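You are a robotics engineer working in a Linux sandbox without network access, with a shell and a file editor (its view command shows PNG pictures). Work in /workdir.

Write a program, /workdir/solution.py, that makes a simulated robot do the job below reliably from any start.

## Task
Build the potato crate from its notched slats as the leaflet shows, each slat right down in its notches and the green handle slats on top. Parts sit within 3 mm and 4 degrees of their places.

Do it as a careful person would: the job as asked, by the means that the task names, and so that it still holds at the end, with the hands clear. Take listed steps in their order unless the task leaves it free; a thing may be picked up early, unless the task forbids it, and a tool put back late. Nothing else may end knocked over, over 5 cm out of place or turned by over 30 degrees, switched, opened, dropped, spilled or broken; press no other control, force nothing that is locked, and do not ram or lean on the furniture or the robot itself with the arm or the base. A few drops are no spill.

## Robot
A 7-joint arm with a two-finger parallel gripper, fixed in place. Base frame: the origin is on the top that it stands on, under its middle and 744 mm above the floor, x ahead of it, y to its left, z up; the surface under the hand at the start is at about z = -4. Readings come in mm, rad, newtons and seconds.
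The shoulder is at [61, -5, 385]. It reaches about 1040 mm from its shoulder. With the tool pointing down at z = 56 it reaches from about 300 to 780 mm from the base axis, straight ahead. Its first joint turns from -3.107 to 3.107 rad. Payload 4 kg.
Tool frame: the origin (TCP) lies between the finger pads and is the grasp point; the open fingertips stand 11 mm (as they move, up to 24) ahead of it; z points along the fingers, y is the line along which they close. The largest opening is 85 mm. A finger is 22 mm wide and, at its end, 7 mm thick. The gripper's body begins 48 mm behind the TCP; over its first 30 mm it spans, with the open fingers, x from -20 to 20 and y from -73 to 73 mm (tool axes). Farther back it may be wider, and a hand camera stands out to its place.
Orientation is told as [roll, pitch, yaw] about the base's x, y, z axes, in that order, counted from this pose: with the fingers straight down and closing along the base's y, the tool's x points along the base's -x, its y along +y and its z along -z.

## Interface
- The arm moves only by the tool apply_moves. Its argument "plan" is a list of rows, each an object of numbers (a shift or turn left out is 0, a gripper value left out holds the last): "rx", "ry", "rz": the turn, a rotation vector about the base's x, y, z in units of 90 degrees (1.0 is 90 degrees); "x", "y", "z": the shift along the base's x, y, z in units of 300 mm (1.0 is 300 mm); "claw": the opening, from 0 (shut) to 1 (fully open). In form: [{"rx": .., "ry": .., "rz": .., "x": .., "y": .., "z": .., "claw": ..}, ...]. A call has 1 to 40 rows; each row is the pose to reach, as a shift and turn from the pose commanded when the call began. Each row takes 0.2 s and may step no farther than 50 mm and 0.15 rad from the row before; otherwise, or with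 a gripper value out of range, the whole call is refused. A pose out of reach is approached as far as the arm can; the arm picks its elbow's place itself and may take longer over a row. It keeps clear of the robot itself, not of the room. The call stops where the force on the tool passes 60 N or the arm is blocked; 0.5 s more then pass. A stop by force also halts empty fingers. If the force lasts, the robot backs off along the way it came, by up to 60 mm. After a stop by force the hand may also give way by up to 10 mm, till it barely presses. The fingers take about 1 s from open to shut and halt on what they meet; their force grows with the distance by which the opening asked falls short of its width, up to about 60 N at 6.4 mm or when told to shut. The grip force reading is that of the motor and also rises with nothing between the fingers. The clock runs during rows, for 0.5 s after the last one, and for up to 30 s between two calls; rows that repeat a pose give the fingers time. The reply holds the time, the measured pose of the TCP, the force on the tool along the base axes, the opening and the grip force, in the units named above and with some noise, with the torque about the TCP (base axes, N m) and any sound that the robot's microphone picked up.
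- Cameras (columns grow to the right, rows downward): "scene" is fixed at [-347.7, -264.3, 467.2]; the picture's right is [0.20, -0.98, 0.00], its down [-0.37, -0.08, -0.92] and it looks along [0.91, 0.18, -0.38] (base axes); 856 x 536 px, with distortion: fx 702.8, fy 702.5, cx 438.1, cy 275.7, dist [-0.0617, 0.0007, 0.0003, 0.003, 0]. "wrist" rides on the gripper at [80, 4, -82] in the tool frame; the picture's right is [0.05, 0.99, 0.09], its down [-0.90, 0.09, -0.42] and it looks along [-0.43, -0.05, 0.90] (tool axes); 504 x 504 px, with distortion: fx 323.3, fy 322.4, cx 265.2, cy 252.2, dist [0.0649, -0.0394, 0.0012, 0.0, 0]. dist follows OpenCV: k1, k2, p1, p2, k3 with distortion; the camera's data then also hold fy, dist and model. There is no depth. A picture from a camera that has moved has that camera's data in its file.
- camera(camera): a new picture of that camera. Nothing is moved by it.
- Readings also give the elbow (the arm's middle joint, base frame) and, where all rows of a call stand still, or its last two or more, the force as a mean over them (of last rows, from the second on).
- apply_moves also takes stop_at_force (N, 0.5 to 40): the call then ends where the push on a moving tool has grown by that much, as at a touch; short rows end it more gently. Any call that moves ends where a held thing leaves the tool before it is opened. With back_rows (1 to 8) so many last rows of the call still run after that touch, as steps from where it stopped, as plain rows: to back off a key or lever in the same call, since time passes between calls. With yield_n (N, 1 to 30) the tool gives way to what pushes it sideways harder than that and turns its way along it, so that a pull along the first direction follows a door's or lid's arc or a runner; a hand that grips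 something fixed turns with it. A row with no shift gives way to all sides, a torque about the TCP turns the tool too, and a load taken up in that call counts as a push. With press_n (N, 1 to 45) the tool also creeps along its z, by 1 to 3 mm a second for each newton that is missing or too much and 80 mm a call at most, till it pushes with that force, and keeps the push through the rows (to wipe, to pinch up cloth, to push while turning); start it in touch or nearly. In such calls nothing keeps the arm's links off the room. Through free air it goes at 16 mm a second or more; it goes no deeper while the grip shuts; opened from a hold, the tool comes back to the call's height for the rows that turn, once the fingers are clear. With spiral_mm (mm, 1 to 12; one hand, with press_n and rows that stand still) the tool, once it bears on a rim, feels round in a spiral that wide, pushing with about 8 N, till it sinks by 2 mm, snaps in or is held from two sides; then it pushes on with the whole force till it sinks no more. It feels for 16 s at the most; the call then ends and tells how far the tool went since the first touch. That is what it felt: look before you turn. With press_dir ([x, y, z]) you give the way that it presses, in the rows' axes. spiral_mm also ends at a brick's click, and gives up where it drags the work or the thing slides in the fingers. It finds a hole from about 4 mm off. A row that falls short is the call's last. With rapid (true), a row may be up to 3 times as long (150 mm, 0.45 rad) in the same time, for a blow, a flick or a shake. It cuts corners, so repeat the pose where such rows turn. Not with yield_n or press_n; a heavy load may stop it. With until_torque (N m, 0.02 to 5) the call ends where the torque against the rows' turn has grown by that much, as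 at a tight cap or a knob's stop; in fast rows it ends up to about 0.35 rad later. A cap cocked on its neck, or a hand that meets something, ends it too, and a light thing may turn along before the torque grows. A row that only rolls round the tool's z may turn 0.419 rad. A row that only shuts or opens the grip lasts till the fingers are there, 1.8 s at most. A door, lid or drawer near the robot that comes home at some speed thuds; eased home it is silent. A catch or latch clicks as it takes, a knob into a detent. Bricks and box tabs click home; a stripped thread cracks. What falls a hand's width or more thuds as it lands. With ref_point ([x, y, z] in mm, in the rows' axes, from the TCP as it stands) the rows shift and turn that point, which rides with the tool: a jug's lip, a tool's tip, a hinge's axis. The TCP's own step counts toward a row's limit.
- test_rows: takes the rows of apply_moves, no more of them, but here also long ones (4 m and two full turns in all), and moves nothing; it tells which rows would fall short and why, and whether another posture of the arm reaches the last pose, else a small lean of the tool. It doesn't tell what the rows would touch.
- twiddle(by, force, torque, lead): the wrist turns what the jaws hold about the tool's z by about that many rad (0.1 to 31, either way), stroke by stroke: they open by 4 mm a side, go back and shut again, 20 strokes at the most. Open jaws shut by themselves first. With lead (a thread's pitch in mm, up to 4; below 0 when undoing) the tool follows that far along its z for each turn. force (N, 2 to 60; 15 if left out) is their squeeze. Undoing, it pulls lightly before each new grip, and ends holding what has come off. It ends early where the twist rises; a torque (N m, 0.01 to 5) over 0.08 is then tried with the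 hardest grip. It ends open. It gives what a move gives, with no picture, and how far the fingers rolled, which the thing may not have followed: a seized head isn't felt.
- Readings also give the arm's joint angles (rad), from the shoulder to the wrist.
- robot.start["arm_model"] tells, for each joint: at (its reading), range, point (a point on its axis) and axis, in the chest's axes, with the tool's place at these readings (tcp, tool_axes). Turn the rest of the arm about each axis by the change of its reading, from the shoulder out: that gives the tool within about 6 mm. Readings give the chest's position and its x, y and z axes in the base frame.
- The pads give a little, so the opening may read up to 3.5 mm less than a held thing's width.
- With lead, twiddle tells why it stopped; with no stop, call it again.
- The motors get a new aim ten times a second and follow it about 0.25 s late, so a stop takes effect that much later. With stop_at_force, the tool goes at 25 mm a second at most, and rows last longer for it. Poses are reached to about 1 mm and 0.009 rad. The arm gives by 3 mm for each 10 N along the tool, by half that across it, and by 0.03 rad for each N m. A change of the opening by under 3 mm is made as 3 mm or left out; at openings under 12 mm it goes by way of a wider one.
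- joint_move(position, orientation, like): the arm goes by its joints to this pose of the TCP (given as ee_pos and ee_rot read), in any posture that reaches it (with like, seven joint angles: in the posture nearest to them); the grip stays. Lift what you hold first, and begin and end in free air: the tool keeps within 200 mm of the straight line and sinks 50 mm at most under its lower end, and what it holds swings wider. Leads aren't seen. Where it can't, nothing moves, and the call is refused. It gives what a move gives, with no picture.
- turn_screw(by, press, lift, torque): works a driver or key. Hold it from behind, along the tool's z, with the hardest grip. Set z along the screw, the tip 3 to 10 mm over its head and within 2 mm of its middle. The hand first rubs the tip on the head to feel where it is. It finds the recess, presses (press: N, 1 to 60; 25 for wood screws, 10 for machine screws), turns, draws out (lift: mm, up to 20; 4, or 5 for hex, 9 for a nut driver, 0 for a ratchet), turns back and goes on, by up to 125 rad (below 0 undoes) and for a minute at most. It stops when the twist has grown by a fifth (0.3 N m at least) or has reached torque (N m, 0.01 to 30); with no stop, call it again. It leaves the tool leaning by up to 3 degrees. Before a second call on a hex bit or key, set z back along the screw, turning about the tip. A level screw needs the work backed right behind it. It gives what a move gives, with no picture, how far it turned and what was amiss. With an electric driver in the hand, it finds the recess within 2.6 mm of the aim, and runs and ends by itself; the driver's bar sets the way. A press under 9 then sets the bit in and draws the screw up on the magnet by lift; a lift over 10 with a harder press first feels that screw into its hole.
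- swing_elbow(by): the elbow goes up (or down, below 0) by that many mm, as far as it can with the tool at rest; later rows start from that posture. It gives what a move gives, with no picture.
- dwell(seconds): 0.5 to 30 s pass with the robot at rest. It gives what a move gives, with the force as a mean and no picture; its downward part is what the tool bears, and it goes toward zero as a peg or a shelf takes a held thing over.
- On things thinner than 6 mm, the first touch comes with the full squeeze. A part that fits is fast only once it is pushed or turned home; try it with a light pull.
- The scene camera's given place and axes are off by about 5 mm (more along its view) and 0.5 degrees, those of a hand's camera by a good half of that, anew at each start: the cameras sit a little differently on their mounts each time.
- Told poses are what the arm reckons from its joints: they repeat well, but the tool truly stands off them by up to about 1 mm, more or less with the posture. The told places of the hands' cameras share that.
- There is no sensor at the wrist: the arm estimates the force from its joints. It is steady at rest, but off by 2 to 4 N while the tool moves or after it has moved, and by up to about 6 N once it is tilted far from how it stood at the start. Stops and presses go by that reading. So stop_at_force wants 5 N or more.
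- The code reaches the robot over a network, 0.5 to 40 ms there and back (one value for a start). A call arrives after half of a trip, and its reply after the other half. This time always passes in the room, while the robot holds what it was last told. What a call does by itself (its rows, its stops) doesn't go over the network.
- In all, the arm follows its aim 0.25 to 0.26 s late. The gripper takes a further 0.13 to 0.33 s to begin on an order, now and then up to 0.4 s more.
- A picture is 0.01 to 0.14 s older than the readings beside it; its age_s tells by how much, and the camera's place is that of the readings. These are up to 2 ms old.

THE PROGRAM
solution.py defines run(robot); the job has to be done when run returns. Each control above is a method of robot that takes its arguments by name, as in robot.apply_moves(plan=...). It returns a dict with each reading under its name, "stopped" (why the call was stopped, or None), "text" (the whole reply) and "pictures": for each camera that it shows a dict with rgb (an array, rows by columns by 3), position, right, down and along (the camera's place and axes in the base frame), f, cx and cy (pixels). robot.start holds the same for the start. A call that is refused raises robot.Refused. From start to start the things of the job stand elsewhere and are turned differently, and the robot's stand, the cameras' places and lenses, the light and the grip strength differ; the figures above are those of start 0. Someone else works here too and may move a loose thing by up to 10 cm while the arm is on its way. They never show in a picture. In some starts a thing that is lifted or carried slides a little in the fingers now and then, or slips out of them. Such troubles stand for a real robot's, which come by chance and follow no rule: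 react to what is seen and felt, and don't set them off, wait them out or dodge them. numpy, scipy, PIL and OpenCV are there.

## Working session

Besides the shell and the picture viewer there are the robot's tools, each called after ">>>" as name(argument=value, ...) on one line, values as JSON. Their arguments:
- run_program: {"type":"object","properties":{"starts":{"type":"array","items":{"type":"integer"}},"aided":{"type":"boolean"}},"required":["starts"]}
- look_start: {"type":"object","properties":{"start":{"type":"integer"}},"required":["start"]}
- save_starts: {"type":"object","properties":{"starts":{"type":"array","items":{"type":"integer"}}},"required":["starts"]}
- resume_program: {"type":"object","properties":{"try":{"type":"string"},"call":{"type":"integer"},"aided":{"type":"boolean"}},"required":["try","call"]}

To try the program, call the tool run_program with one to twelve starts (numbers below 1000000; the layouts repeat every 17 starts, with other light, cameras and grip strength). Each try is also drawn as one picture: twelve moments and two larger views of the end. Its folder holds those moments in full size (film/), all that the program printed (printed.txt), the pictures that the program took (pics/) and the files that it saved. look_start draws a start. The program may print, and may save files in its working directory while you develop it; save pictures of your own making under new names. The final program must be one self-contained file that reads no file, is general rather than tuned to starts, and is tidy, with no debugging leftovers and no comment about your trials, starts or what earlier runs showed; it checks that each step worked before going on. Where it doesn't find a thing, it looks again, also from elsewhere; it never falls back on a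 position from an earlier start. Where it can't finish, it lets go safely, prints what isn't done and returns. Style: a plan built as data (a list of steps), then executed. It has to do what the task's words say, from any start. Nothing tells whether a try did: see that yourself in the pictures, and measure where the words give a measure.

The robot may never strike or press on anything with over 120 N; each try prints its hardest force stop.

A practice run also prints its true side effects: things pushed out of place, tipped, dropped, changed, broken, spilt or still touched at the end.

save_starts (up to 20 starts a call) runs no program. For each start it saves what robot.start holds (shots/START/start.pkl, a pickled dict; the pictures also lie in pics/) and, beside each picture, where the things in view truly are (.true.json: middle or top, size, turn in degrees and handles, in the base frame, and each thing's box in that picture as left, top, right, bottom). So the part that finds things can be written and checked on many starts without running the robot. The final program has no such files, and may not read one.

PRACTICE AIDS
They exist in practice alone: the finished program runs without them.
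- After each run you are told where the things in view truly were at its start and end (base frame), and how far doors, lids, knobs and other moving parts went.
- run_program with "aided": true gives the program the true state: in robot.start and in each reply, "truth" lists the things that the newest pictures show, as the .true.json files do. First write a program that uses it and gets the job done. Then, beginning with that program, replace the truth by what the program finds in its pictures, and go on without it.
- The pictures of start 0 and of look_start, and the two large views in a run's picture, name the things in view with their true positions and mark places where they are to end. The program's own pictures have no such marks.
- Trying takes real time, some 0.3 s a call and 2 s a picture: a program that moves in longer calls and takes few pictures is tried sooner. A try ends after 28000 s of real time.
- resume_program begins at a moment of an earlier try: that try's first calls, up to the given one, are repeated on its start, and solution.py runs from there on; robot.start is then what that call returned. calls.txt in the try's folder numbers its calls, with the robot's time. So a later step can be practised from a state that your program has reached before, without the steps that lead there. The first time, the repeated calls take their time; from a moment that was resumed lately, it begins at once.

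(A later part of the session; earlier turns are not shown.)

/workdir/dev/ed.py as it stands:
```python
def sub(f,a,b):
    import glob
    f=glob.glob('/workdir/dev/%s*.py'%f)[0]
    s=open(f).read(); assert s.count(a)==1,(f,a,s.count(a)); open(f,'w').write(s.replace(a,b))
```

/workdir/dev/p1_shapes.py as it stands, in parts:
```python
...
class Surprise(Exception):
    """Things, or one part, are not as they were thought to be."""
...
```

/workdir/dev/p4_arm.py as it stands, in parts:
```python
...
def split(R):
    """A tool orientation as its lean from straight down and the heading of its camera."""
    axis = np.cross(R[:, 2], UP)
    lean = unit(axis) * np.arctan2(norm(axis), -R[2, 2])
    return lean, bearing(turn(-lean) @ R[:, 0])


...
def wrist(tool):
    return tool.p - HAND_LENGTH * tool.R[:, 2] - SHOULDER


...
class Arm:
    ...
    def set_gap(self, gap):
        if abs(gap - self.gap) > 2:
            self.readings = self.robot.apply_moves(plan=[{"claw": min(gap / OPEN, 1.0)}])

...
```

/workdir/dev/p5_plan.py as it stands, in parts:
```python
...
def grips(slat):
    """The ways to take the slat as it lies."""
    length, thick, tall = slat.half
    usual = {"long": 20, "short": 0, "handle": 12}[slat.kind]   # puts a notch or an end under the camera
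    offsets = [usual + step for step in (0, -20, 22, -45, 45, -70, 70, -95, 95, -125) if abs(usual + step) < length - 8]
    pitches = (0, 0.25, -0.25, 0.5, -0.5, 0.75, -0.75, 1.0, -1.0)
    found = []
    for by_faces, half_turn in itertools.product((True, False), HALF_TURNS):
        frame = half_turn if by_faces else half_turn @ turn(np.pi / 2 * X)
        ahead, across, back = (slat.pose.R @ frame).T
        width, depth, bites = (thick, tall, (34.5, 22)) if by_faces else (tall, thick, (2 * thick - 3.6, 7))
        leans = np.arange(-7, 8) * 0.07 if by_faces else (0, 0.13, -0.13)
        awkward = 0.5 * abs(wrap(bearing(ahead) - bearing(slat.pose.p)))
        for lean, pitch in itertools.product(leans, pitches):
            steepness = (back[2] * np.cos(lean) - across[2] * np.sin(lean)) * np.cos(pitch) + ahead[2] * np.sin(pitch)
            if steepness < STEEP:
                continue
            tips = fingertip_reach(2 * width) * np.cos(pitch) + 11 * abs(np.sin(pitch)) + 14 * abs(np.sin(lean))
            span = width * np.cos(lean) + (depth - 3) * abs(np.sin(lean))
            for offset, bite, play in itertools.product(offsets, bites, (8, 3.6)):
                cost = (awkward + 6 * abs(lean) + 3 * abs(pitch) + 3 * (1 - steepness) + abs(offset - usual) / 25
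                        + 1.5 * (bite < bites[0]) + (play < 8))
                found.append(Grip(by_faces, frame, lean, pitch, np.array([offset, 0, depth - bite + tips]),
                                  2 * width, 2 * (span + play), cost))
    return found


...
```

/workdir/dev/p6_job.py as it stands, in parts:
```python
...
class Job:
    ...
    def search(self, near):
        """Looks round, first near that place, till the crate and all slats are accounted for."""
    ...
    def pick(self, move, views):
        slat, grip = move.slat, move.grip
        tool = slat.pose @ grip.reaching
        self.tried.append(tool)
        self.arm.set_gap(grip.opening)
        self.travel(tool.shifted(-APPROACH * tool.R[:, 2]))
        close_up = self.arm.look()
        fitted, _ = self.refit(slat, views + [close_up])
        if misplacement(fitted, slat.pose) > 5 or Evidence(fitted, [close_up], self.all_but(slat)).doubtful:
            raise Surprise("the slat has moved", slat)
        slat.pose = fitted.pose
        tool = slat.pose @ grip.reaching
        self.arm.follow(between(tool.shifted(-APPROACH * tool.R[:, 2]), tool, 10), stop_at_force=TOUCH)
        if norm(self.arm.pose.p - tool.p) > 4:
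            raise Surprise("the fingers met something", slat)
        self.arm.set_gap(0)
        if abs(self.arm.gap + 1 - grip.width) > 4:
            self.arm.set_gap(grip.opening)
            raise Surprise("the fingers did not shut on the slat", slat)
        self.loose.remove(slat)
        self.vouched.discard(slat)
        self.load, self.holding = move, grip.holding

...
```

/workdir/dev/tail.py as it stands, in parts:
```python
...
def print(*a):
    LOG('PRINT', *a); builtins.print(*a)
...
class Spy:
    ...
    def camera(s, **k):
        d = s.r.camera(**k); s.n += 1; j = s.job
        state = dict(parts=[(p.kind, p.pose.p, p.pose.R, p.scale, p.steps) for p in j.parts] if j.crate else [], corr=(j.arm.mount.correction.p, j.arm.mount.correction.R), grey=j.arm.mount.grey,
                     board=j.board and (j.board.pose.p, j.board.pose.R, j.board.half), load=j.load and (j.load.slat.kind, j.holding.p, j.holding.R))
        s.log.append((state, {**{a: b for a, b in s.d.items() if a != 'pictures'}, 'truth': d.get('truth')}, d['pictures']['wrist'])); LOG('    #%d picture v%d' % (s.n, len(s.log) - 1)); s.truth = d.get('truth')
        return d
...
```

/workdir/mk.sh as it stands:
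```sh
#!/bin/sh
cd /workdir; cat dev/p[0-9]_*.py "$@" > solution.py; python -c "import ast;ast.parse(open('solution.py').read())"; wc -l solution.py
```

```bash
cd /workdir && sed -i 's/p.scale, p.steps) for p in j.parts/p.scale, tuple(map(tuple, p.steps))) for p in j.parts/' dev/tail.py && cat dev/h.py && n=$(grep -n "does not go into" runs/026_start212/log.txt | head -1 | cut -d: -f1); sed -n "$((n-92)),$((n-40))p" runs/026_start212/log.txt | sed -E 's/ q \[[^]]*\]//' | grep -v "^ *[0-9]* > measure_load" | cut -c1-230
```

```text
import pickle,glob,sys,time,os
for _f in sorted(glob.glob('/workdir/dev/p[0-9]_*.py')): exec(compile(open(_f).read(),_f,'exec'))
np.set_printoptions(suppress=True,precision=2,linewidth=170)
R0=np.diag([-1.,1,-1])
RUNS={int(d.split('start')[1]):d for d in glob.glob('/workdir/runs/00[67]_start*')}
def tool_of(d): return Pose(np.array(d['ee_pos']),Rotation.from_euler('xyz',d['ee_rot']).as_matrix()@R0)
def load(s,n=None):
    st,log=pickle.load(open(RUNS.get(s,s)+'/log.pkl','rb'))
    mount=Mount(tool_of(st).inverse()@camera_pose(st['pictures']['wrist']))
    V=[]
    for tag,d,p in log[:n]:
        v=View(p,d['finger_gap'],mount); v.tag=tag; v.d=d; V.append(v)
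    return st,mount,V
def true_parts(T):
    out=[];b=[t for t in T if t['name'] in('slatted bottom','long slat')]
    sc=b[0]['size'][0]/262
    for t in T:
        k=t['name'].split()[0]; R=turn(UP*np.radians(t['yaw']))@turn(X*np.radians(t['tilt']))
        if k=='slatted': out.insert(0,Part('crate',Pose(np.array(t['centre'])-UP*22*sc,R),sc))
        elif k in LENGTH: out.append(Part(k,Pose(np.array(t['centre'],float),R),sc))
    return out
def rgb_of(v,g=.7): return (255*np.clip(v.colour@np.linalg.inv(COLOUR_MIX).T/255,0,1)**g).astype(np.uint8)[...,::-1].copy()
def draw(v,parts,z=2,others=None):
    im=cv2.resize(rgb_of(v),None,fx=z,fy=z,interpolation=cv2.INTER_CUBIC)
    for p in parts:
        m=v.match(p,parts if others is None else others,1.5)
        if m is None: continue
        for q,o,c in zip(v.project(m.local),m.offset,m.clear):
            cv2.circle(im,tuple((((q+.5)*z-.5)*16).astype(int)),20,(255,255,0) if abs(o)<1.2 and c>.3 else (0,0,255),-1,cv2.LINE_AA,4)
    return im
def grid(ims,cols,f='/tmp/m.png'):
    ims=list(ims)
    while len(ims)%cols: ims.append(ims[0]*0)
    cv2.imwrite(f,np.vstack([np.hstack(ims[i:i+cols]) for i in range(0,len(ims),cols)]))
def cal(s,mount):
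    P,p,R=pickle.load(open(f'/tmp/cal{s}.pkl','rb')); mount.correction=Pose(p,R)
    return [Part(k,Pose(a,b),c) for k,a,b,c in P]

Evidence.__repr__=lambda self:f"<n{self.seen} e{self.edges:.2f} x{self.ends:.2f} c{self.miscoloured:.2f} s{self.score:.0f}>"
def loadrun(d,idx=None):
    st,log=pickle.load(open('/workdir/runs/'+d+'/log.pkl','rb'))
    mount=Mount(tool_of(st).inverse()@camera_pose(st['pictures']['wrist']))
    mount.correction=Pose(*log[-1][0]['corr']); mount.grey=log[-1][0]['grey']
    V={}
    for k,(state,r,p) in enumerate(log):
        if idx is None or k in idx:
            v=View(p,r['finger_gap'],mount); v.d=r; v.state=state; v.parts=[Part(k_,Pose(a,b),c,e) for k_,a,b,c,e in state['parts']]; v.tool=tool_of(r); V[k]=v
            v.held=[Part(state['load'][0],v.tool@Pose(*state['load'][1:]).inverse(),v.parts[0].scale)] if state['load'] else []
    return V
def job_at(d,k):
    st,log=pickle.load(open('/workdir/runs/'+d+'/log.pkl','rb'))
    class Rb: start=st
    j=Job(Rb); s=log[k][0]
    P=[Part(k_,Pose(a,b),c,e) for k_,a,b,c,e in s['parts']]
    j.crate,j.loose=P[0],P[1:]; j.board=Block(Pose(*s['board'][:2]),s['board'][2])
    j.arm.mount.correction=Pose(*s['corr']); j.arm.mount.grey=s['grey']
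    return j
Part.__repr__ = lambda s: f"{s.kind}{s.pose.p.round(1)} yaw{np.degrees(bearing(s.pose.R[:, 0])):.1f} up{s.pose.R[2].round(2)}"
Grip.__repr__ = lambda g: 'faces%d lean%.2f pitch%.2f tcp%s open%.0f cost%.1f' % (g.by_faces, g.lean, g.pitch, g.tcp.round(0), g.opening, g.cost)
Pose.__repr__ = lambda s: f"P{s.p.round(1)}"
def fk_points(m,q):
    P=np.array(m['point']+[m['tcp']],float)
    for i in reversed(range(7)):
        pt=np.array(m['point'][i]); P[i+1:]=pt+(P[i+1:]-pt)@turn(np.multiply(m['axis'][i],q[i]-m['at'][i])).T
    return P+[0,0,385]
   21   MISPLACED 0.7
   21 > count_seated
   21 < count_seated 8
   21 > examine handle[ 492.4 -146.9   38.6] yaw143.1 up[0.   0.01 1.  ]
   21     #200 apply 9 [450.1, -105.0, 251.5] F [0. 1. 3.] gap 85.3 t 340.6  
   21     #201 picture v60
   21   refit handle [-0.1  0.   0.1] (handle[ 492.3 -146.9   38.7] yaw143.1 up[0.   0.01 1.  ], <n46 e0.90 x0.75 c0.00>)
   21 > review [v60] handle[ 492.4 -146.9   38.6] yaw143.1 up[0.   0.01 1.  ]
   21   refit handle [-0.1  0.   0.1] (handle[ 492.3 -146.9   38.7] yaw143.1 up[0.   0.01 1.  ], <n46 e0.90 x0.75 c0.00>)
   21 < review []
   21 < examine [v60]
   21 > put_in Move(slat=handle[ 492.3 -146.9   38.7] yaw143.1 up[0.   0.01 1.  ], grip=faces1 lean0.28 pitch0.00 tcp[12.  0. 23.] open45 cost2.0, way_out=[array([ 0.,  0., 20.])], goal=P[ 665.5 -106.4  187.7]) [v60]
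   21 > pick Move(slat=handle[ 492.3 -146.9   38.7] yaw143.1 up[0.   0.01 1.  ], grip=faces1 lean0.28 pitch0.00 tcp[12.  0. 23.] open45 cost2.0, way_out=[array([ 0.,  0., 20.])], goal=P[ 665.5 -106.4  187.7]) [v60]
   21     #202 apply 1 [450.1, -104.9, 251.5] F [0. 1. 3.] gap 45.2 t 342.4  
   21     #203 apply 9 [489.6, -170.2, 114.1] F [-1.  1.  2.] gap 45.2 t 344.7  
   21     #204 picture v61
   21   refit handle [-0.3  0.4 -0. ] (handle[ 492.  -146.4   38.7] yaw143.1 up[-0.  0.  1.], <n132 e0.90 x0.86 c0.00>)
   21     #205 apply 7 [498.1, -157.4, 61.3] F [2. 1. 2.] gap 45.2 t 347.7  
   21     #206 apply 1 [497.8, -157.3, 61.2] F [2. 1. 1.] gap 17.6 t 349.4  
   21     #207 apply 22 [673.6, -97.4, 257.0] F [0. 0. 1.] gap 17.6 t 354.4  
   21     #208 picture v62
   21 < measure_load (array([-12.44,  -0.07,  14.84]), array([ 0. , -0.9, -0. ]), 'nominal', array([-12.  ,   0.  ,  23.44]), <n183 e0.76 x0.62 c0.00>, crate[574.1 -38.5   9. ] yaw-36.4 up[-0. -0.  1.])
   21 > sink_in P[ 665.7 -106.1  187.8]
   21     #209 apply 2 [672.6, -95.8, 230.8] F [0. 1. 1.] gap 17.2 t 355.5  
   21     #210 apply 9 [673.6, -96.2, 217.4] F [0. 1. 3.] gap 17.2 t 357.5 stopped in row 8: the force on the tool changed by as much as was asked; the commanded pose now lies on the row's line, as far along as the tool got 
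   21     #211 apply 1 [672.6, -95.5, 217.8] F [1. 1. 2.] gap 17.2 t 358.2  
   21     #212 picture v63
   21 < measure_load (array([-12.36,   0.03,  14.7 ]), array([-0. , -0.9,  0. ]), 'nominal', array([-12.  ,   0.  ,  23.44]), <n143 e0.65 x0.55 c0.00>, crate[574.5 -38.3   9.1] yaw-36.4 up[-0. -0.  1.])
   21 < sink_in False
   21     #213 apply 2 [672.4, -95.4, 242.4] F [ 1.  1. -2.] gap 17.2 t 359.3  
   21     #214 picture v64
   21 < measure_load (array([-11.38,   0.48,  21.47]), array([-0.1, -0.2, -0.1]), 'nominal', array([-12.  ,   0.  ,  23.44]), <n172 e0.73 x0.60 c0.00>, crate[574.4 -38.6   9.2] yaw-36.4 up[-0. -0.  1.])
   21 > sink_in P[ 666.1 -106.2  188. ]
   21     #215 apply 1 [673.8, -97.4, 237.5] F [ 1.  1. -1.] gap 17.2 t 360.1  
   21     #216 apply 9 [673.4, -97.9, 216.9] F [1. 1. 4.] gap 17.2 t 362.4 stopped in row 9: the force on the tool changed by as much as was asked; the commanded pose now lies on the row's line, as far along as the tool got 
   21     #217 apply 1 [672.9, -96.8, 217.0] F [2. 0. 2.] gap 17.2 t 363.1  
   21     #218 picture v65
   21 < measure_load (array([-11.44,   0.69,  21.79]), array([-0.2, -0.3, -0. ]), 'nominal', array([-12.  ,   0.  ,  23.44]), <n143 e0.74 x0.52 c0.00>, crate[574.5 -38.7   9.2] yaw-36.4 up[-0. -0.  1.])
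   21 < sink_in False
   21     #219 apply 2 [673.5, -96.7, 242.3] F [ 0.  2. -1.] gap 17.2 t 364.1  
   21     #220 picture v66
   21 < measure_load (array([-11.41,   0.76,  22.47]), array([-0.2, -0.4,  0. ]), 'nominal', array([-12.  ,   0.  ,  23.44]), <n171 e0.77 x0.61 c0.00>, crate[574.6 -38.6   9.2] yaw-36.4 up[-0. -0.  1.])
   21 > sink_in P[ 668.1 -103.7  188. ]
   21     #221 apply 1 [675.2, -94.7, 238.0] F [1. 1. 0.] gap 17.2 t 365.1  
   21     #222 apply 8 [675.7, -95.0, 225.4] F [ 0. -0.  3.] gap 17.2 t 366.9 stopped in row 6: the force on the tool changed by as much as was asked; the commanded pose now lies on the row's line, as far along as the tool got 
   21     #223 apply 1 [674.9, -95.3, 225.8] F [1. 0. 1.] gap 17.2 t 367.6  
   21     #224 picture v67
```

```bash
cd /workdir && awk '$2>345 && $2<400' runs/025_start215/calls.txt | tr '\n' ';' | sed 's/ s apply_moves/a/g; s/ s camera/ CAM/g'; ls runs/025_start215/pics | grep png | tr '\n' ' ' | sed 's/_wrist.png//g'
```

```text
206 346.3a;207 347.4a;208 347.5 CAM;209 349.2a;210 349.9a;211 352.0 s joint_move;212 356.5a;213 357.8a;214 360.1a;215 361.2a;216 363.4 s joint_move;217 366.3a;218 368.4a;219 368.4 CAM;220 370.4a;221 370.4 CAM;222 372.5a;223 372.5 CAM;224 375.2a;225 375.2 CAM;226 379.0a;227 379.1 CAM;228 381.8a;229 381.8 CAM;230 384.8a;231 384.8 CAM;232 387.5a;233 387.6 CAM;000_scene.png 000 007 010 012 015 018 020 022 025 027 029 032 034 037 041 045 048 054 064 066 069 072 077 087 089 092 095 100 110 112 114 119 124 133 135 137 141 152 154 156 159 161 164 170 179 181 183 185 187 190 193 197 206 208 210 215 220 228 230 233 237 243 255 257 259 261 263 265 267 270 272 275 280 288 290 293 296 300 309 311 313 315 317 319 322 327 335 337 339 341 343 345 
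```

```bash
cd /workdir && sed -i 's/Part(k_,Pose(a,b),c,e)/Part(k_,Pose(a,b),c,tuple(Step(*x) for x in e))/g' dev/h.py && cat > dev/pics.py <<'EOF'
import sys,glob,cv2,numpy as np
ims=[]
for a in sys.argv[1:]:
    d,ks=a.split(':'); F=sorted(glob.glob(f'/workdir/runs/{d}/pics/*wrist.png'))[1:]
    for k in ks.split(','):
        im=cv2.imread(F[int(k)]); im=(255*(im/255)**.7).astype(np.uint8); cv2.putText(im,f'{d} v{k}',(5,495),0,.6,(0,255,255),2); ims.append(im)
c=min(3,len(ims))
while len(ims)%c: ims.append(ims[0]*0)
cv2.imwrite('/tmp/m.png',np.vstack([np.hstack(ims[i:i+c]) for i in range(0,len(ims),c)]))
EOF
grep camera runs/025_start215/calls.txt | cat -n | awk '$3>320 && $3<372{printf "v%d #%d %s; ", $1-1,$2,$3}'; python dev/pics.py 026_start212:61,62,65 025_start215:55,56,57,58,59,60
```

```text
v56 #195 321.4; v57 #197 323.8; v58 #199 328.1; v59 #203 336.6; v60 #208 347.5; v61 #219 368.4; v62 #221 370.4; 
```

View /tmp/m.png

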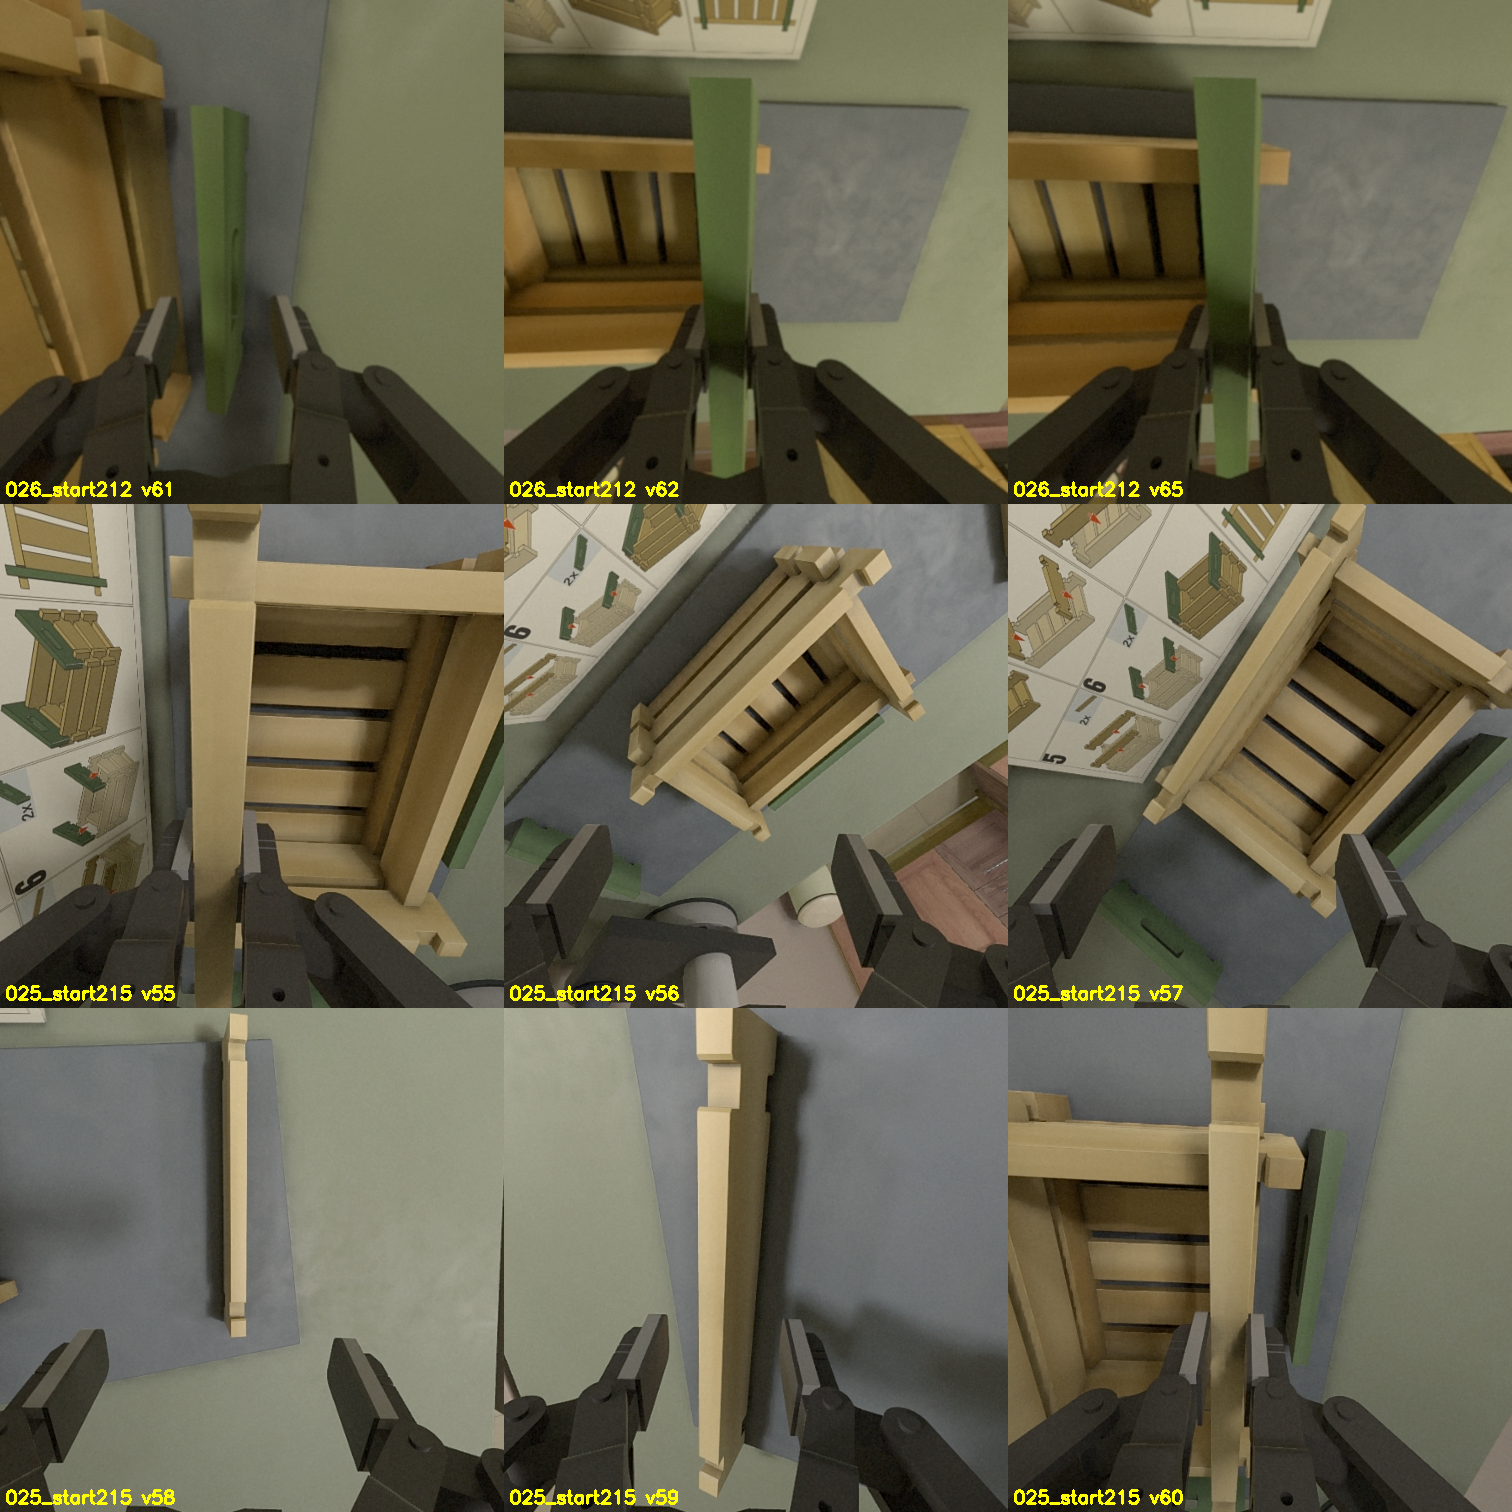

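```bash
cd /workdir && python dev/pics.py 025_start215:61,63,66; n=$(grep -n "picture v4[0-9]" runs/026_start215/log.txt | head -1 | cut -d: -f1); grep -n "> put_in" runs/026_start215/log.txt | cut -c1-220 | sed -n 7,9p; n=$(grep -n "> put_in" runs/026_start215/log.txt | sed -n 8p | cut -d: -f1); sed -n "$((n+2)),$((n+12))p" runs/026_start215/log.txt | cut -c1-200
```

```text
310:   15 > put_in Move(slat=long[808.4 117.1  27.7] yaw-103.2 up[-0.  0.  1.], grip=faces1 lean0.14 pitch0.00 tcp[20.  0. 15.] open36 cost1.8, way_out=[array([ 0.,  0., 20.])], goal=P[564.4 282.5 145.1]) [v47]
353:   16 > put_in Move(slat=long[887.1 118.4  28.2] yaw-110.4 up[-0.  0.  1.], grip=faces1 lean0.42 pitch0.00 tcp[20.  0. 18.] open45 cost3.8, way_out=[array([ 0.,  0., 20.])], goal=P[531.  136.6 145.1]) [v52]
397:   17 > put_in Move(slat=handle[513.3  74.7  35. ] yaw-13.2 up[ 0. -0.  1.], grip=faces1 lean0.21 pitch0.00 tcp[12.  0. 22.] open41 cost1.5, way_out=[array([ 0.,  0., 20.])], goal=P[656.  184.1 179.9]) [v57]
   16     #179 apply 1 [819.6, 60.5, 232.4] F [ 0.  2. -0.] gap 45.2 q [-0.1  1.1 -0.3  0.7  0.1  1.1  1.1] t 298.7  
   16     #180 apply 22 [846.0, 98.8, 130.3] F [1. 1. 0.] gap 45.2 q [ 0.3  1.2  0.3  0.8 -0.2  0.8 -1.3] t 303.6  
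   16     #181 apply 8 [852.0, 109.9, 95.2] F [2. 1. 0.] gap 45.2 q [ 0.4  1.3  0.5  0.7 -0.3  0.8 -2.1] t 305.7  
   16     #182 picture v53
   16   refit long [-0.5 -0.3 -0.3] (long[886.6 118.2  27.9] yaw-110.2 up[-0.01  0.    1.  ], <n231 e0.91 x0.75 c0.00>)
   16     #183 apply 7 [874.4, 101.3, 45.4] F [ 1.  0. -0.] gap 45.2 q [ 0.3  1.4  0.5  0.5 -0.3  0.9 -2.1] t 308.9  
   16     #184 apply 1 [874.4, 101.2, 45.7] F [ 1.  0. -0.] gap 14.4 q [ 0.3  1.4  0.5  0.5 -0.3  0.9 -2.1] t 310.4  
   16     #185 apply 22 [588.1, 127.9, 216.7] F [ 0.  1. -2.] gap 14.4 q [ 0.3  0.7  0.1  1.5 -0.   0.9 -0.6] t 315.6  
   16     #186 apply 3 [550.7, 132.6, 209.1] F [ 1. -0. -2.] gap 14.4 q [ 0.3  0.7  0.   1.6 -0.   0.9 -0.5] t 316.7  
   16 > measure_load
   16     #187 picture v54
```

View /tmp/m.png

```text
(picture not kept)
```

```bash
cd /workdir && python - <<'EOF'
import re,glob,collections,numpy as np
rows=[]
for f in sorted(glob.glob('runs/0[12][0-9]_start*/log.txt')):
    L=open(f).read().split('\n'); sc=None; cur=None
    for i,l in enumerate(L):
        m=re.search(r'< survey \((?:np.float64\()?([0-9.]+)',l)
        if m: sc=float(m.group(1))
        m=re.search(r'> pick Move\(slat=(\w+).*faces(\d) lean(\S+) pitch(\S+) tcp\[ *(\S+).* open(\d+)',l)
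        if m and sc and m.group(2)=='1':
            op=float(m.group(6))
            for k in L[i+1:i+14]:
                g=re.search(r'gap ([0-9.]+)',k)
                if 'PRINT' in k: break
                if g and float(g.group(1))<op-5 and 'apply 1 ' in k:
                    rows.append((m.group(1),abs(float(m.group(3))),sc,float(g.group(1))-14*sc,f[5:17])); break
D=collections.defaultdict(list)
for k,lean,sc,d,f in rows: D[('handle' if k=='handle' else 'plain',lean)].append((d,sc,f))
for k in sorted(D):
    d=np.array([x[0] for x in D[k]]); print(k,len(d),'med %.1f max %.1f'%(np.median(d),d.max()),[(round(a,1),round(b,2),c) for a,b,c in D[k] if a>0.9][:8])
EOF
```

```text
('handle', 0.0) 40 med -0.3 max 0.1 []
('handle', 0.07) 7 med 0.1 max 0.2 []
('handle', 0.14) 6 med -0.1 max 0.2 []
('handle', 0.21) 17 med -0.3 max -0.0 []
('handle', 0.28) 15 med -0.4 max 2.7 [(1.5, 0.97, '010_start3/l'), (2.7, 1.06, '026_start212')]
('handle', 0.35) 12 med -0.3 max -0.0 []
('plain', 0.0) 343 med -0.0 max 0.2 []
('plain', 0.07) 55 med -0.0 max 0.2 []
('plain', 0.14) 40 med -0.1 max 0.2 []
('plain', 0.21) 24 med -0.1 max 0.1 []
('plain', 0.28) 9 med -0.1 max 0.2 []
('plain', 0.35) 5 med -0.1 max 0.0 []
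('plain', 0.42) 3 med -0.1 max -0.0 []
('plain', 0.49) 14 med -0.0 max 0.6 []
```

```bash
cd /workdir && cat > /tmp/e.py <<'EOF'
exec(open('/workdir/dev/ed.py').read())
sub('p5', '''            for offset, bite, play in itertools.product(offsets, bites, (8, 3.6)):
                cost = (awkward + 6 * abs(lean) + 3 * abs(pitch) + 3 * (1 - steepness) + abs(offset - usual) / 25
''', '''            best = usual + 22 * (slat.kind == "handle" and abs(lean) > 0.13)    # at its slot it could jam askew
            for offset, bite, play in itertools.product(offsets, bites, (8, 3.6)):
                cost = (awkward + 6 * abs(lean) + 3 * abs(pitch) + 3 * (1 - steepness) + abs(offset - best) / 25
''')
sub('p6', '''        if abs(self.arm.gap + 1 - grip.width) > 4:
            self.arm.set_gap(grip.opening)
            raise Surprise("the fingers did not shut on the slat", slat)
''', '''        if not -5 < self.arm.gap - grip.width < (1.4 if grip.by_faces else 3):
            self.arm.set_gap(grip.opening)
            raise Surprise("the fingers did not shut squarely on the slat", slat)
''')
EOF
python /tmp/e.py && ./mk.sh dev/tail.py
```

```text
1761 solution.py
```

>>> run_program(starts=[212,216,217,218,219,220,224,232], aided=true)

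```text
start 212: the program ran to its end; ended at 409 s after 248 calls; force stops 0; side effects: none; picture: runs/027_start212/film.png
truly, at the start (base frame, mm): slatted bottom middle [574.0, -39.0, 33.0], turned -37.0 degrees; short slat middle [332.0, 142.0, 33.0], turned 53.0 degrees; short slat middle [367.0, 116.0, 33.0], turned 53.0 degrees; long slat middle [864.0, -291.0, 33.0], turned 53.0 degrees; long slat middle [767.0, -219.0, 33.0], turned 53.0 degrees; short slat middle [401.0, 91.0, 33.0], turned 53.0 degrees; short slat middle [408.0, 41.0, 33.0], turned 49.0 degrees; long slat middle [732.0, -194.0, 33.0], turned 53.0 degrees; long slat middle [698.0, -168.0, 33.0], turned 53.0 degrees; handle slat middle [298.0, 168.0, 40.0], turned 53.0 degrees; handle slat middle [493.0, -146.0, 40.0], turned -37.0 degrees; leaflet middle [707.0, 181.0, 131.0], turned -35.0 degrees; crate parts board middle [556.0, -62.0, 4.0], turned -37.0 degrees
truly, at the end (base frame, mm): slatted bottom middle [574.0, -39.0, 33.0], turned -37.0 degrees; short slat middle [483.0, 29.0, 123.0], turned 53.0 degrees; short slat middle [665.0, -108.0, 123.0], turned 53.0 degrees; long slat middle [529.0, -101.0, 152.0], turned -37.0 degrees; long slat middle [620.0, 22.0, 152.0], turned 143.0 degrees; short slat middle [483.0, 29.0, 63.0], turned 53.0 degrees; short slat middle [665.0, -107.0, 63.0], turned 53.0 degrees; long slat middle [529.0, -100.0, 93.0], turned -37.0 degrees; long slat middle [620.0, 23.0, 93.0], turned -37.0 degrees; handle slat middle [484.0, 29.0, 188.0], turned 54.0 degrees; handle slat middle [666.0, -108.0, 188.0], turned 53.0 degrees; crate parts board middle [556.0, -62.0, 4.0], turned -37.0 degrees; leaflet middle [707.0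, 181.0, 131.0], turned -35.0 degrees
The crate is built.

start 216: the program ran to its end; ended at 413 s after 246 calls; force stops 0; side effects: none; picture: runs/027_start216/film.png
truly, at the start (base frame, mm): slatted bottom middle [549.0, 2.0, 28.0], turned -149.0 degrees; short slat middle [818.0, 163.0, 28.0], turned -59.0 degrees; short slat middle [780.0, 140.0, 28.0], turned -59.0 degrees; long slat middle [214.0, -194.0, 28.0], turned -80.0 degrees; long slat middle [300.0, -115.0, 28.0], turned -59.0 degrees; short slat middle [742.0, 117.0, 28.0], turned -59.0 degrees; short slat middle [703.0, 94.0, 28.0], turned -59.0 degrees; long slat middle [338.0, -92.0, 28.0], turned -59.0 degrees; long slat middle [377.0, -69.0, 28.0], turned -59.0 degrees; handle slat middle [857.0, 186.0, 35.0], turned -59.0 degrees; handle slat middle [482.0, 114.0, 35.0], turned -149.0 degrees; crate parts board middle [535.0, 26.0, 0.0], turned -149.0 degrees; leaflet middle [678.0, -201.0, 127.0], turned -150.0 degrees
truly, at the end (base frame, mm): slatted bottom middle [553.0, 1.0, 28.0], turned -149.0 degrees; short slat middle [647.0, 57.0, 114.0], turned -59.0 degrees; short slat middle [460.0, -57.0, 114.0], turned -59.0 degrees; long slat middle [515.0, 63.0, 143.0], turned 31.0 degrees; long slat middle [592.0, -63.0, 143.0], turned 31.0 degrees; short slat middle [646.0, 58.0, 57.0], turned -59.0 degrees; short slat middle [459.0, -56.0, 57.0], turned -59.0 degrees; long slat middle [515.0, 64.0, 86.0], turned 31.0 degrees; long slat middle [592.0, -62.0, 86.0], turned 31.0 degrees; handle slat middle [647.0, 57.0, 178.0], turned -59.0 degrees; handle slat middle [460.0, -57.0, 178.0], turned 121.0 degrees; crate parts board middle [535.0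, 26.0, 0.0], turned -149.0 degrees; leaflet middle [678.0, -201.0, 127.0], turned -150.0 degrees
The crate is built.

start 217: the program ran to its end; ended at 402 s after 249 calls; force stops 0; side effects: none; picture: runs/027_start217/film.png
truly, at the start (base frame, mm): slatted bottom middle [522.0, 135.0, 33.0], turned -130.0 degrees; short slat middle [731.0, 380.0, 33.0], turned -40.0 degrees; short slat middle [701.0, 345.0, 33.0], turned -40.0 degrees; long slat middle [274.0, -133.0, 33.0], turned 107.0 degrees; long slat middle [319.0, -61.0, 33.0], turned -40.0 degrees; short slat middle [671.0, 310.0, 33.0], turned -40.0 degrees; short slat middle [642.0, 275.0, 33.0], turned -40.0 degrees; long slat middle [349.0, -26.0, 33.0], turned -40.0 degrees; long slat middle [378.0, 8.0, 33.0], turned -40.0 degrees; handle slat middle [761.0, 415.0, 39.0], turned -40.0 degrees; handle slat middle [423.0, 219.0, 39.0], turned -130.0 degrees; crate parts board middle [501.0, 153.0, 5.0], turned -130.0 degrees
truly, at the end (base frame, mm): slatted bottom middle [523.0, 134.0, 33.0], turned -131.0 degrees; short slat middle [594.0, 215.0, 118.0], turned -41.0 degrees; short slat middle [452.0, 52.0, 118.0], turned -41.0 degrees; long slat middle [468.0, 181.0, 146.0], turned -131.0 degrees; long slat middle [578.0, 85.0, 146.0], turned 49.0 degrees; short slat middle [593.0, 216.0, 61.0], turned -41.0 degrees; short slat middle [453.0, 51.0, 61.0], turned -41.0 degrees; long slat middle [468.0, 181.0, 89.0], turned 49.0 degrees; long slat middle [578.0, 86.0, 89.0], turned 49.0 degrees; handle slat middle [593.0, 215.0, 180.0], turned -41.0 degrees; handle slat middle [453.0, 51.0, 180.0], turned 139.0 degrees; leaflet middle [661.0, -72.0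, 131.0], turned -129.0 degrees; crate parts board middle [501.0, 153.0, 5.0], turned -130.0 degrees
The crate is built.

start 218: the program ran to its end; ended at 417 s after 252 calls; force stops 0; side effects: none; picture: runs/027_start218/film.png
truly, at the start (base frame, mm): slatted bottom middle [573.0, -37.0, 35.0], turned -34.0 degrees; short slat middle [300.0, 119.0, 35.0], turned 61.0 degrees; short slat middle [348.0, 115.0, 35.0], turned 56.0 degrees; long slat middle [823.0, -240.0, 35.0], turned 56.0 degrees; long slat middle [786.0, -214.0, 35.0], turned 56.0 degrees; short slat middle [385.0, 90.0, 35.0], turned 56.0 degrees; short slat middle [422.0, 65.0, 35.0], turned 56.0 degrees; long slat middle [749.0, -189.0, 35.0], turned 56.0 degrees; long slat middle [711.0, -164.0, 35.0], turned 56.0 degrees; handle slat middle [273.0, 166.0, 41.0], turned 56.0 degrees; handle slat middle [500.0, -145.0, 41.0], turned -34.0 degrees; leaflet middle [699.0, 180.0, 132.0], turned -35.0 degrees; crate parts board middle [557.0, -60.0, 5.0], turned -34.0 degrees
truly, at the end (base frame, mm): slatted bottom middle [574.0, -38.0, 35.0], turned -34.0 degrees; short slat middle [480.0, 24.0, 124.0], turned 56.0 degrees; short slat middle [669.0, -102.0, 124.0], turned 56.0 degrees; long slat middle [532.0, -102.0, 153.0], turned 146.0 degrees; long slat middle [617.0, 25.0, 153.0], turned 146.0 degrees; short slat middle [480.0, 24.0, 64.0], turned 56.0 degrees; short slat middle [668.0, -101.0, 64.0], turned 56.0 degrees; long slat middle [532.0, -102.0, 94.0], turned 146.0 degrees; long slat middle [617.0, 25.0, 94.0], turned -34.0 degrees; handle slat middle [481.0, 24.0, 189.0], turned 56.0 degrees; handle slat middle [669.0, -102.0, 189.0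], turned 56.0 degrees; crate parts board middle [557.0, -60.0, 5.0], turned -34.0 degrees; leaflet middle [699.0, 180.0, 132.0], turned -35.0 degrees
The crate is built.

start 219: the program ran to its end; ended at 408 s after 250 calls; force stops 0; side effects: none; picture: runs/027_start219/film.png
truly, at the start (base frame, mm): slatted bottom middle [553.0, -17.0, 23.0], turned -147.0 degrees; short slat middle [815.0, 153.0, 23.0], turned -57.0 degrees; short slat middle [778.0, 129.0, 23.0], turned -57.0 degrees; long slat middle [192.0, -167.0, 23.0], turned 122.0 degrees; long slat middle [309.0, -140.0, 23.0], turned -57.0 degrees; short slat middle [740.0, 104.0, 23.0], turned -57.0 degrees; short slat middle [703.0, 80.0, 23.0], turned -57.0 degrees; long slat middle [346.0, -116.0, 23.0], turned -57.0 degrees; long slat middle [384.0, -92.0, 23.0], turned -57.0 degrees; handle slat middle [852.0, 177.0, 29.0], turned -57.0 degrees; handle slat middle [480.0, 96.0, 29.0], turned -147.0 degrees; leaflet middle [663.0, -232.0, 123.0], turned -147.0 degrees
truly, at the end (base frame, mm): slatted bottom middle [553.0, -16.0, 23.0], turned -147.0 degrees; short slat middle [641.0, 42.0, 105.0], turned -57.0 degrees; short slat middle [467.0, -72.0, 105.0], turned -57.0 degrees; long slat middle [516.0, 44.0, 132.0], turned -147.0 degrees; long slat middle [592.0, -74.0, 132.0], turned 33.0 degrees; short slat middle [641.0, 41.0, 51.0], turned -57.0 degrees; short slat middle [466.0, -73.0, 51.0], turned -57.0 degrees; long slat middle [516.0, 43.0, 78.0], turned 33.0 degrees; long slat middle [592.0, -74.0, 78.0], turned 33.0 degrees; handle slat middle [641.0, 42.0, 166.0], turned -57.0 degrees; handle slat middle [467.0, -72.0, 166.0], turned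 123.0 degrees; crate parts board middle [538.0, 8.0, -4.0], turned -147.0 degrees; leaflet middle [663.0, -232.0, 123.0], turned -147.0 degrees
The crate is built.

start 220: the program ran to its end; ended at 434 s after 271 calls; force stops 0; side effects: none; picture: runs/027_start220/film.png
truly, at the start (base frame, mm): slatted bottom middle [578.0, 17.0, 33.0], turned -34.0 degrees; short slat middle [325.0, 188.0, 33.0], turned 56.0 degrees; short slat middle [361.0, 164.0, 33.0], turned 56.0 degrees; long slat middle [821.0, -270.0, 33.0], turned -124.0 degrees; long slat middle [818.0, -160.0, 33.0], turned -131.0 degrees; short slat middle [397.0, 139.0, 33.0], turned 56.0 degrees; short slat middle [433.0, 115.0, 33.0], turned 56.0 degrees; long slat middle [748.0, -130.0, 33.0], turned 56.0 degrees; long slat middle [677.0, -161.0, 33.0], turned 59.0 degrees; handle slat middle [289.0, 212.0, 40.0], turned 56.0 degrees; handle slat middle [505.0, -91.0, 40.0], turned -34.0 degrees; crate parts board middle [563.0, -6.0, 5.0], turned -34.0 degrees; leaflet middle [718.0, 213.0, 132.0], turned -34.0 degrees
truly, at the end (base frame, mm): slatted bottom middle [579.0, 18.0, 33.0], turned -34.0 degrees; short slat middle [487.0, 80.0, 121.0], turned 56.0 degrees; short slat middle [672.0, -44.0, 121.0], turned 56.0 degrees; long slat middle [537.0, -44.0, 150.0], turned -34.0 degrees; long slat middle [621.0, 80.0, 150.0], turned 146.0 degrees; short slat middle [486.0, 80.0, 62.0], turned 56.0 degrees; short slat middle [672.0, -45.0, 62.0], turned 56.0 degrees; long slat middle [537.0, -44.0, 92.0], turned -34.0 degrees; long slat middle [621.0, 80.0, 92.0], turned -34.0 degrees; handle slat middle [487.0, 81.0, 185.0], turned 56.0 degrees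; handle slat middle [671.0, -44.0, 185.0], turned 56.0 degrees; crate parts board middle [563.0, -6.0, 5.0], turned -34.0 degrees; leaflet middle [718.0, 213.0, 132.0], turned -34.0 degrees
Looking again: the slat slipped out of the fingers.
The crate is built.

start 224: the program ran to its end; ended at 508 s after 324 calls; force stops 0; side effects: none; picture: runs/027_start224/film.png
truly, at the start (base frame, mm): slatted bottom middle [536.0, 41.0, 27.0], turned -133.0 degrees; short slat middle [759.0, 250.0, 27.0], turned -49.0 degrees; short slat middle [725.0, 220.0, 27.0], turned -49.0 degrees; long slat middle [215.0, -196.0, 27.0], turned -79.0 degrees; long slat middle [295.0, -116.0, 27.0], turned -49.0 degrees; short slat middle [691.0, 191.0, 27.0], turned -49.0 degrees; short slat middle [657.0, 161.0, 27.0], turned -49.0 degrees; long slat middle [329.0, -87.0, 27.0], turned -49.0 degrees; long slat middle [363.0, -57.0, 27.0], turned -49.0 degrees; handle slat middle [793.0, 279.0, 33.0], turned -49.0 degrees; handle slat middle [433.0, 144.0, 33.0], turned -139.0 degrees; crate parts board middle [503.0, 65.0, 0.0], turned -139.0 degrees; leaflet middle [700.0, -143.0, 127.0], turned -137.0 degrees
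truly, at the end (base frame, mm): slatted bottom middle [536.0, 41.0, 27.0], turned -133.0 degrees; short slat middle [607.0, 118.0, 109.0], turned -43.0 degrees; short slat middle [465.0, -35.0, 109.0], turned -43.0 degrees; long slat middle [485.0, 89.0, 136.0], turned 47.0 degrees; long slat middle [587.0, -6.0, 136.0], turned 47.0 degrees; short slat middle [607.0, 117.0, 54.0], turned -43.0 degrees; short slat middle [465.0, -35.0, 54.0], turned -43.0 degrees; long slat middle [485.0, 89.0, 81.0], turned 47.0 degrees; long slat middle [587.0, -7.0, 81.0], turned 47.0 degrees; handle slat middle [607.0, 117.0, 169.0], turned -43.0 degrees; handle slat middle [465.0, -35.0, 169.0], turned 137.0 degrees; crate parts board middle [503.0, 65.0, 0.0], turned -139.0 degrees; leaflet middle [700.0, -143.0, 127.0], turned -137.0 degrees
Looking again: the slat does not go into its notches.
The crate is built.

start 232: the program ran to its end; ended at 397 s after 241 calls; force stops 0; side effects: none; picture: runs/027_start232/film.png
truly, at the start (base frame, mm): slatted bottom middle [546.0, 209.0, 29.0], turned -13.0 degrees; short slat middle [238.0, 282.0, 29.0], turned 77.0 degrees; short slat middle [281.0, 272.0, 29.0], turned 77.0 degrees; long slat middle [886.0, 118.0, 29.0], turned 69.0 degrees; long slat middle [808.0, 117.0, 29.0], turned 77.0 degrees; short slat middle [325.0, 261.0, 29.0], turned 77.0 degrees; short slat middle [369.0, 251.0, 29.0], turned 77.0 degrees; long slat middle [764.0, 127.0, 29.0], turned 77.0 degrees; long slat middle [720.0, 137.0, 29.0], turned 77.0 degrees; handle slat middle [194.0, 292.0, 35.0], turned 77.0 degrees; handle slat middle [514.0, 75.0, 35.0], turned -13.0 degrees; crate parts board middle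 [539.0, 180.0, 0.0], turned -13.0 degrees
truly, at the end (base frame, mm): slatted bottom middle [545.0, 210.0, 29.0], turned -13.0 degrees; short slat middle [436.0, 237.0, 116.0], turned 77.0 degrees; short slat middle [652.0, 185.0, 116.0], turned 77.0 degrees; long slat middle [526.0, 138.0, 145.0], turned 166.0 degrees; long slat middle [561.0, 284.0, 145.0], turned 166.0 degrees; short slat middle [436.0, 236.0, 58.0], turned 77.0 degrees; short slat middle [653.0, 185.0, 58.0], turned 77.0 degrees; long slat middle [527.0, 138.0, 87.0], turned 167.0 degrees; long slat middle [562.0, 284.0, 87.0], turned -13.0 degrees; handle slat middle [436.0, 238.0, 180.0], turned 77.0 degrees; handle slat middle [651.0, 185.0, 180.0], turned 77.0 degrees; crate parts board middle [539.0, 180.0, 0.0], turned -13.0 degrees
The crate is built.
```

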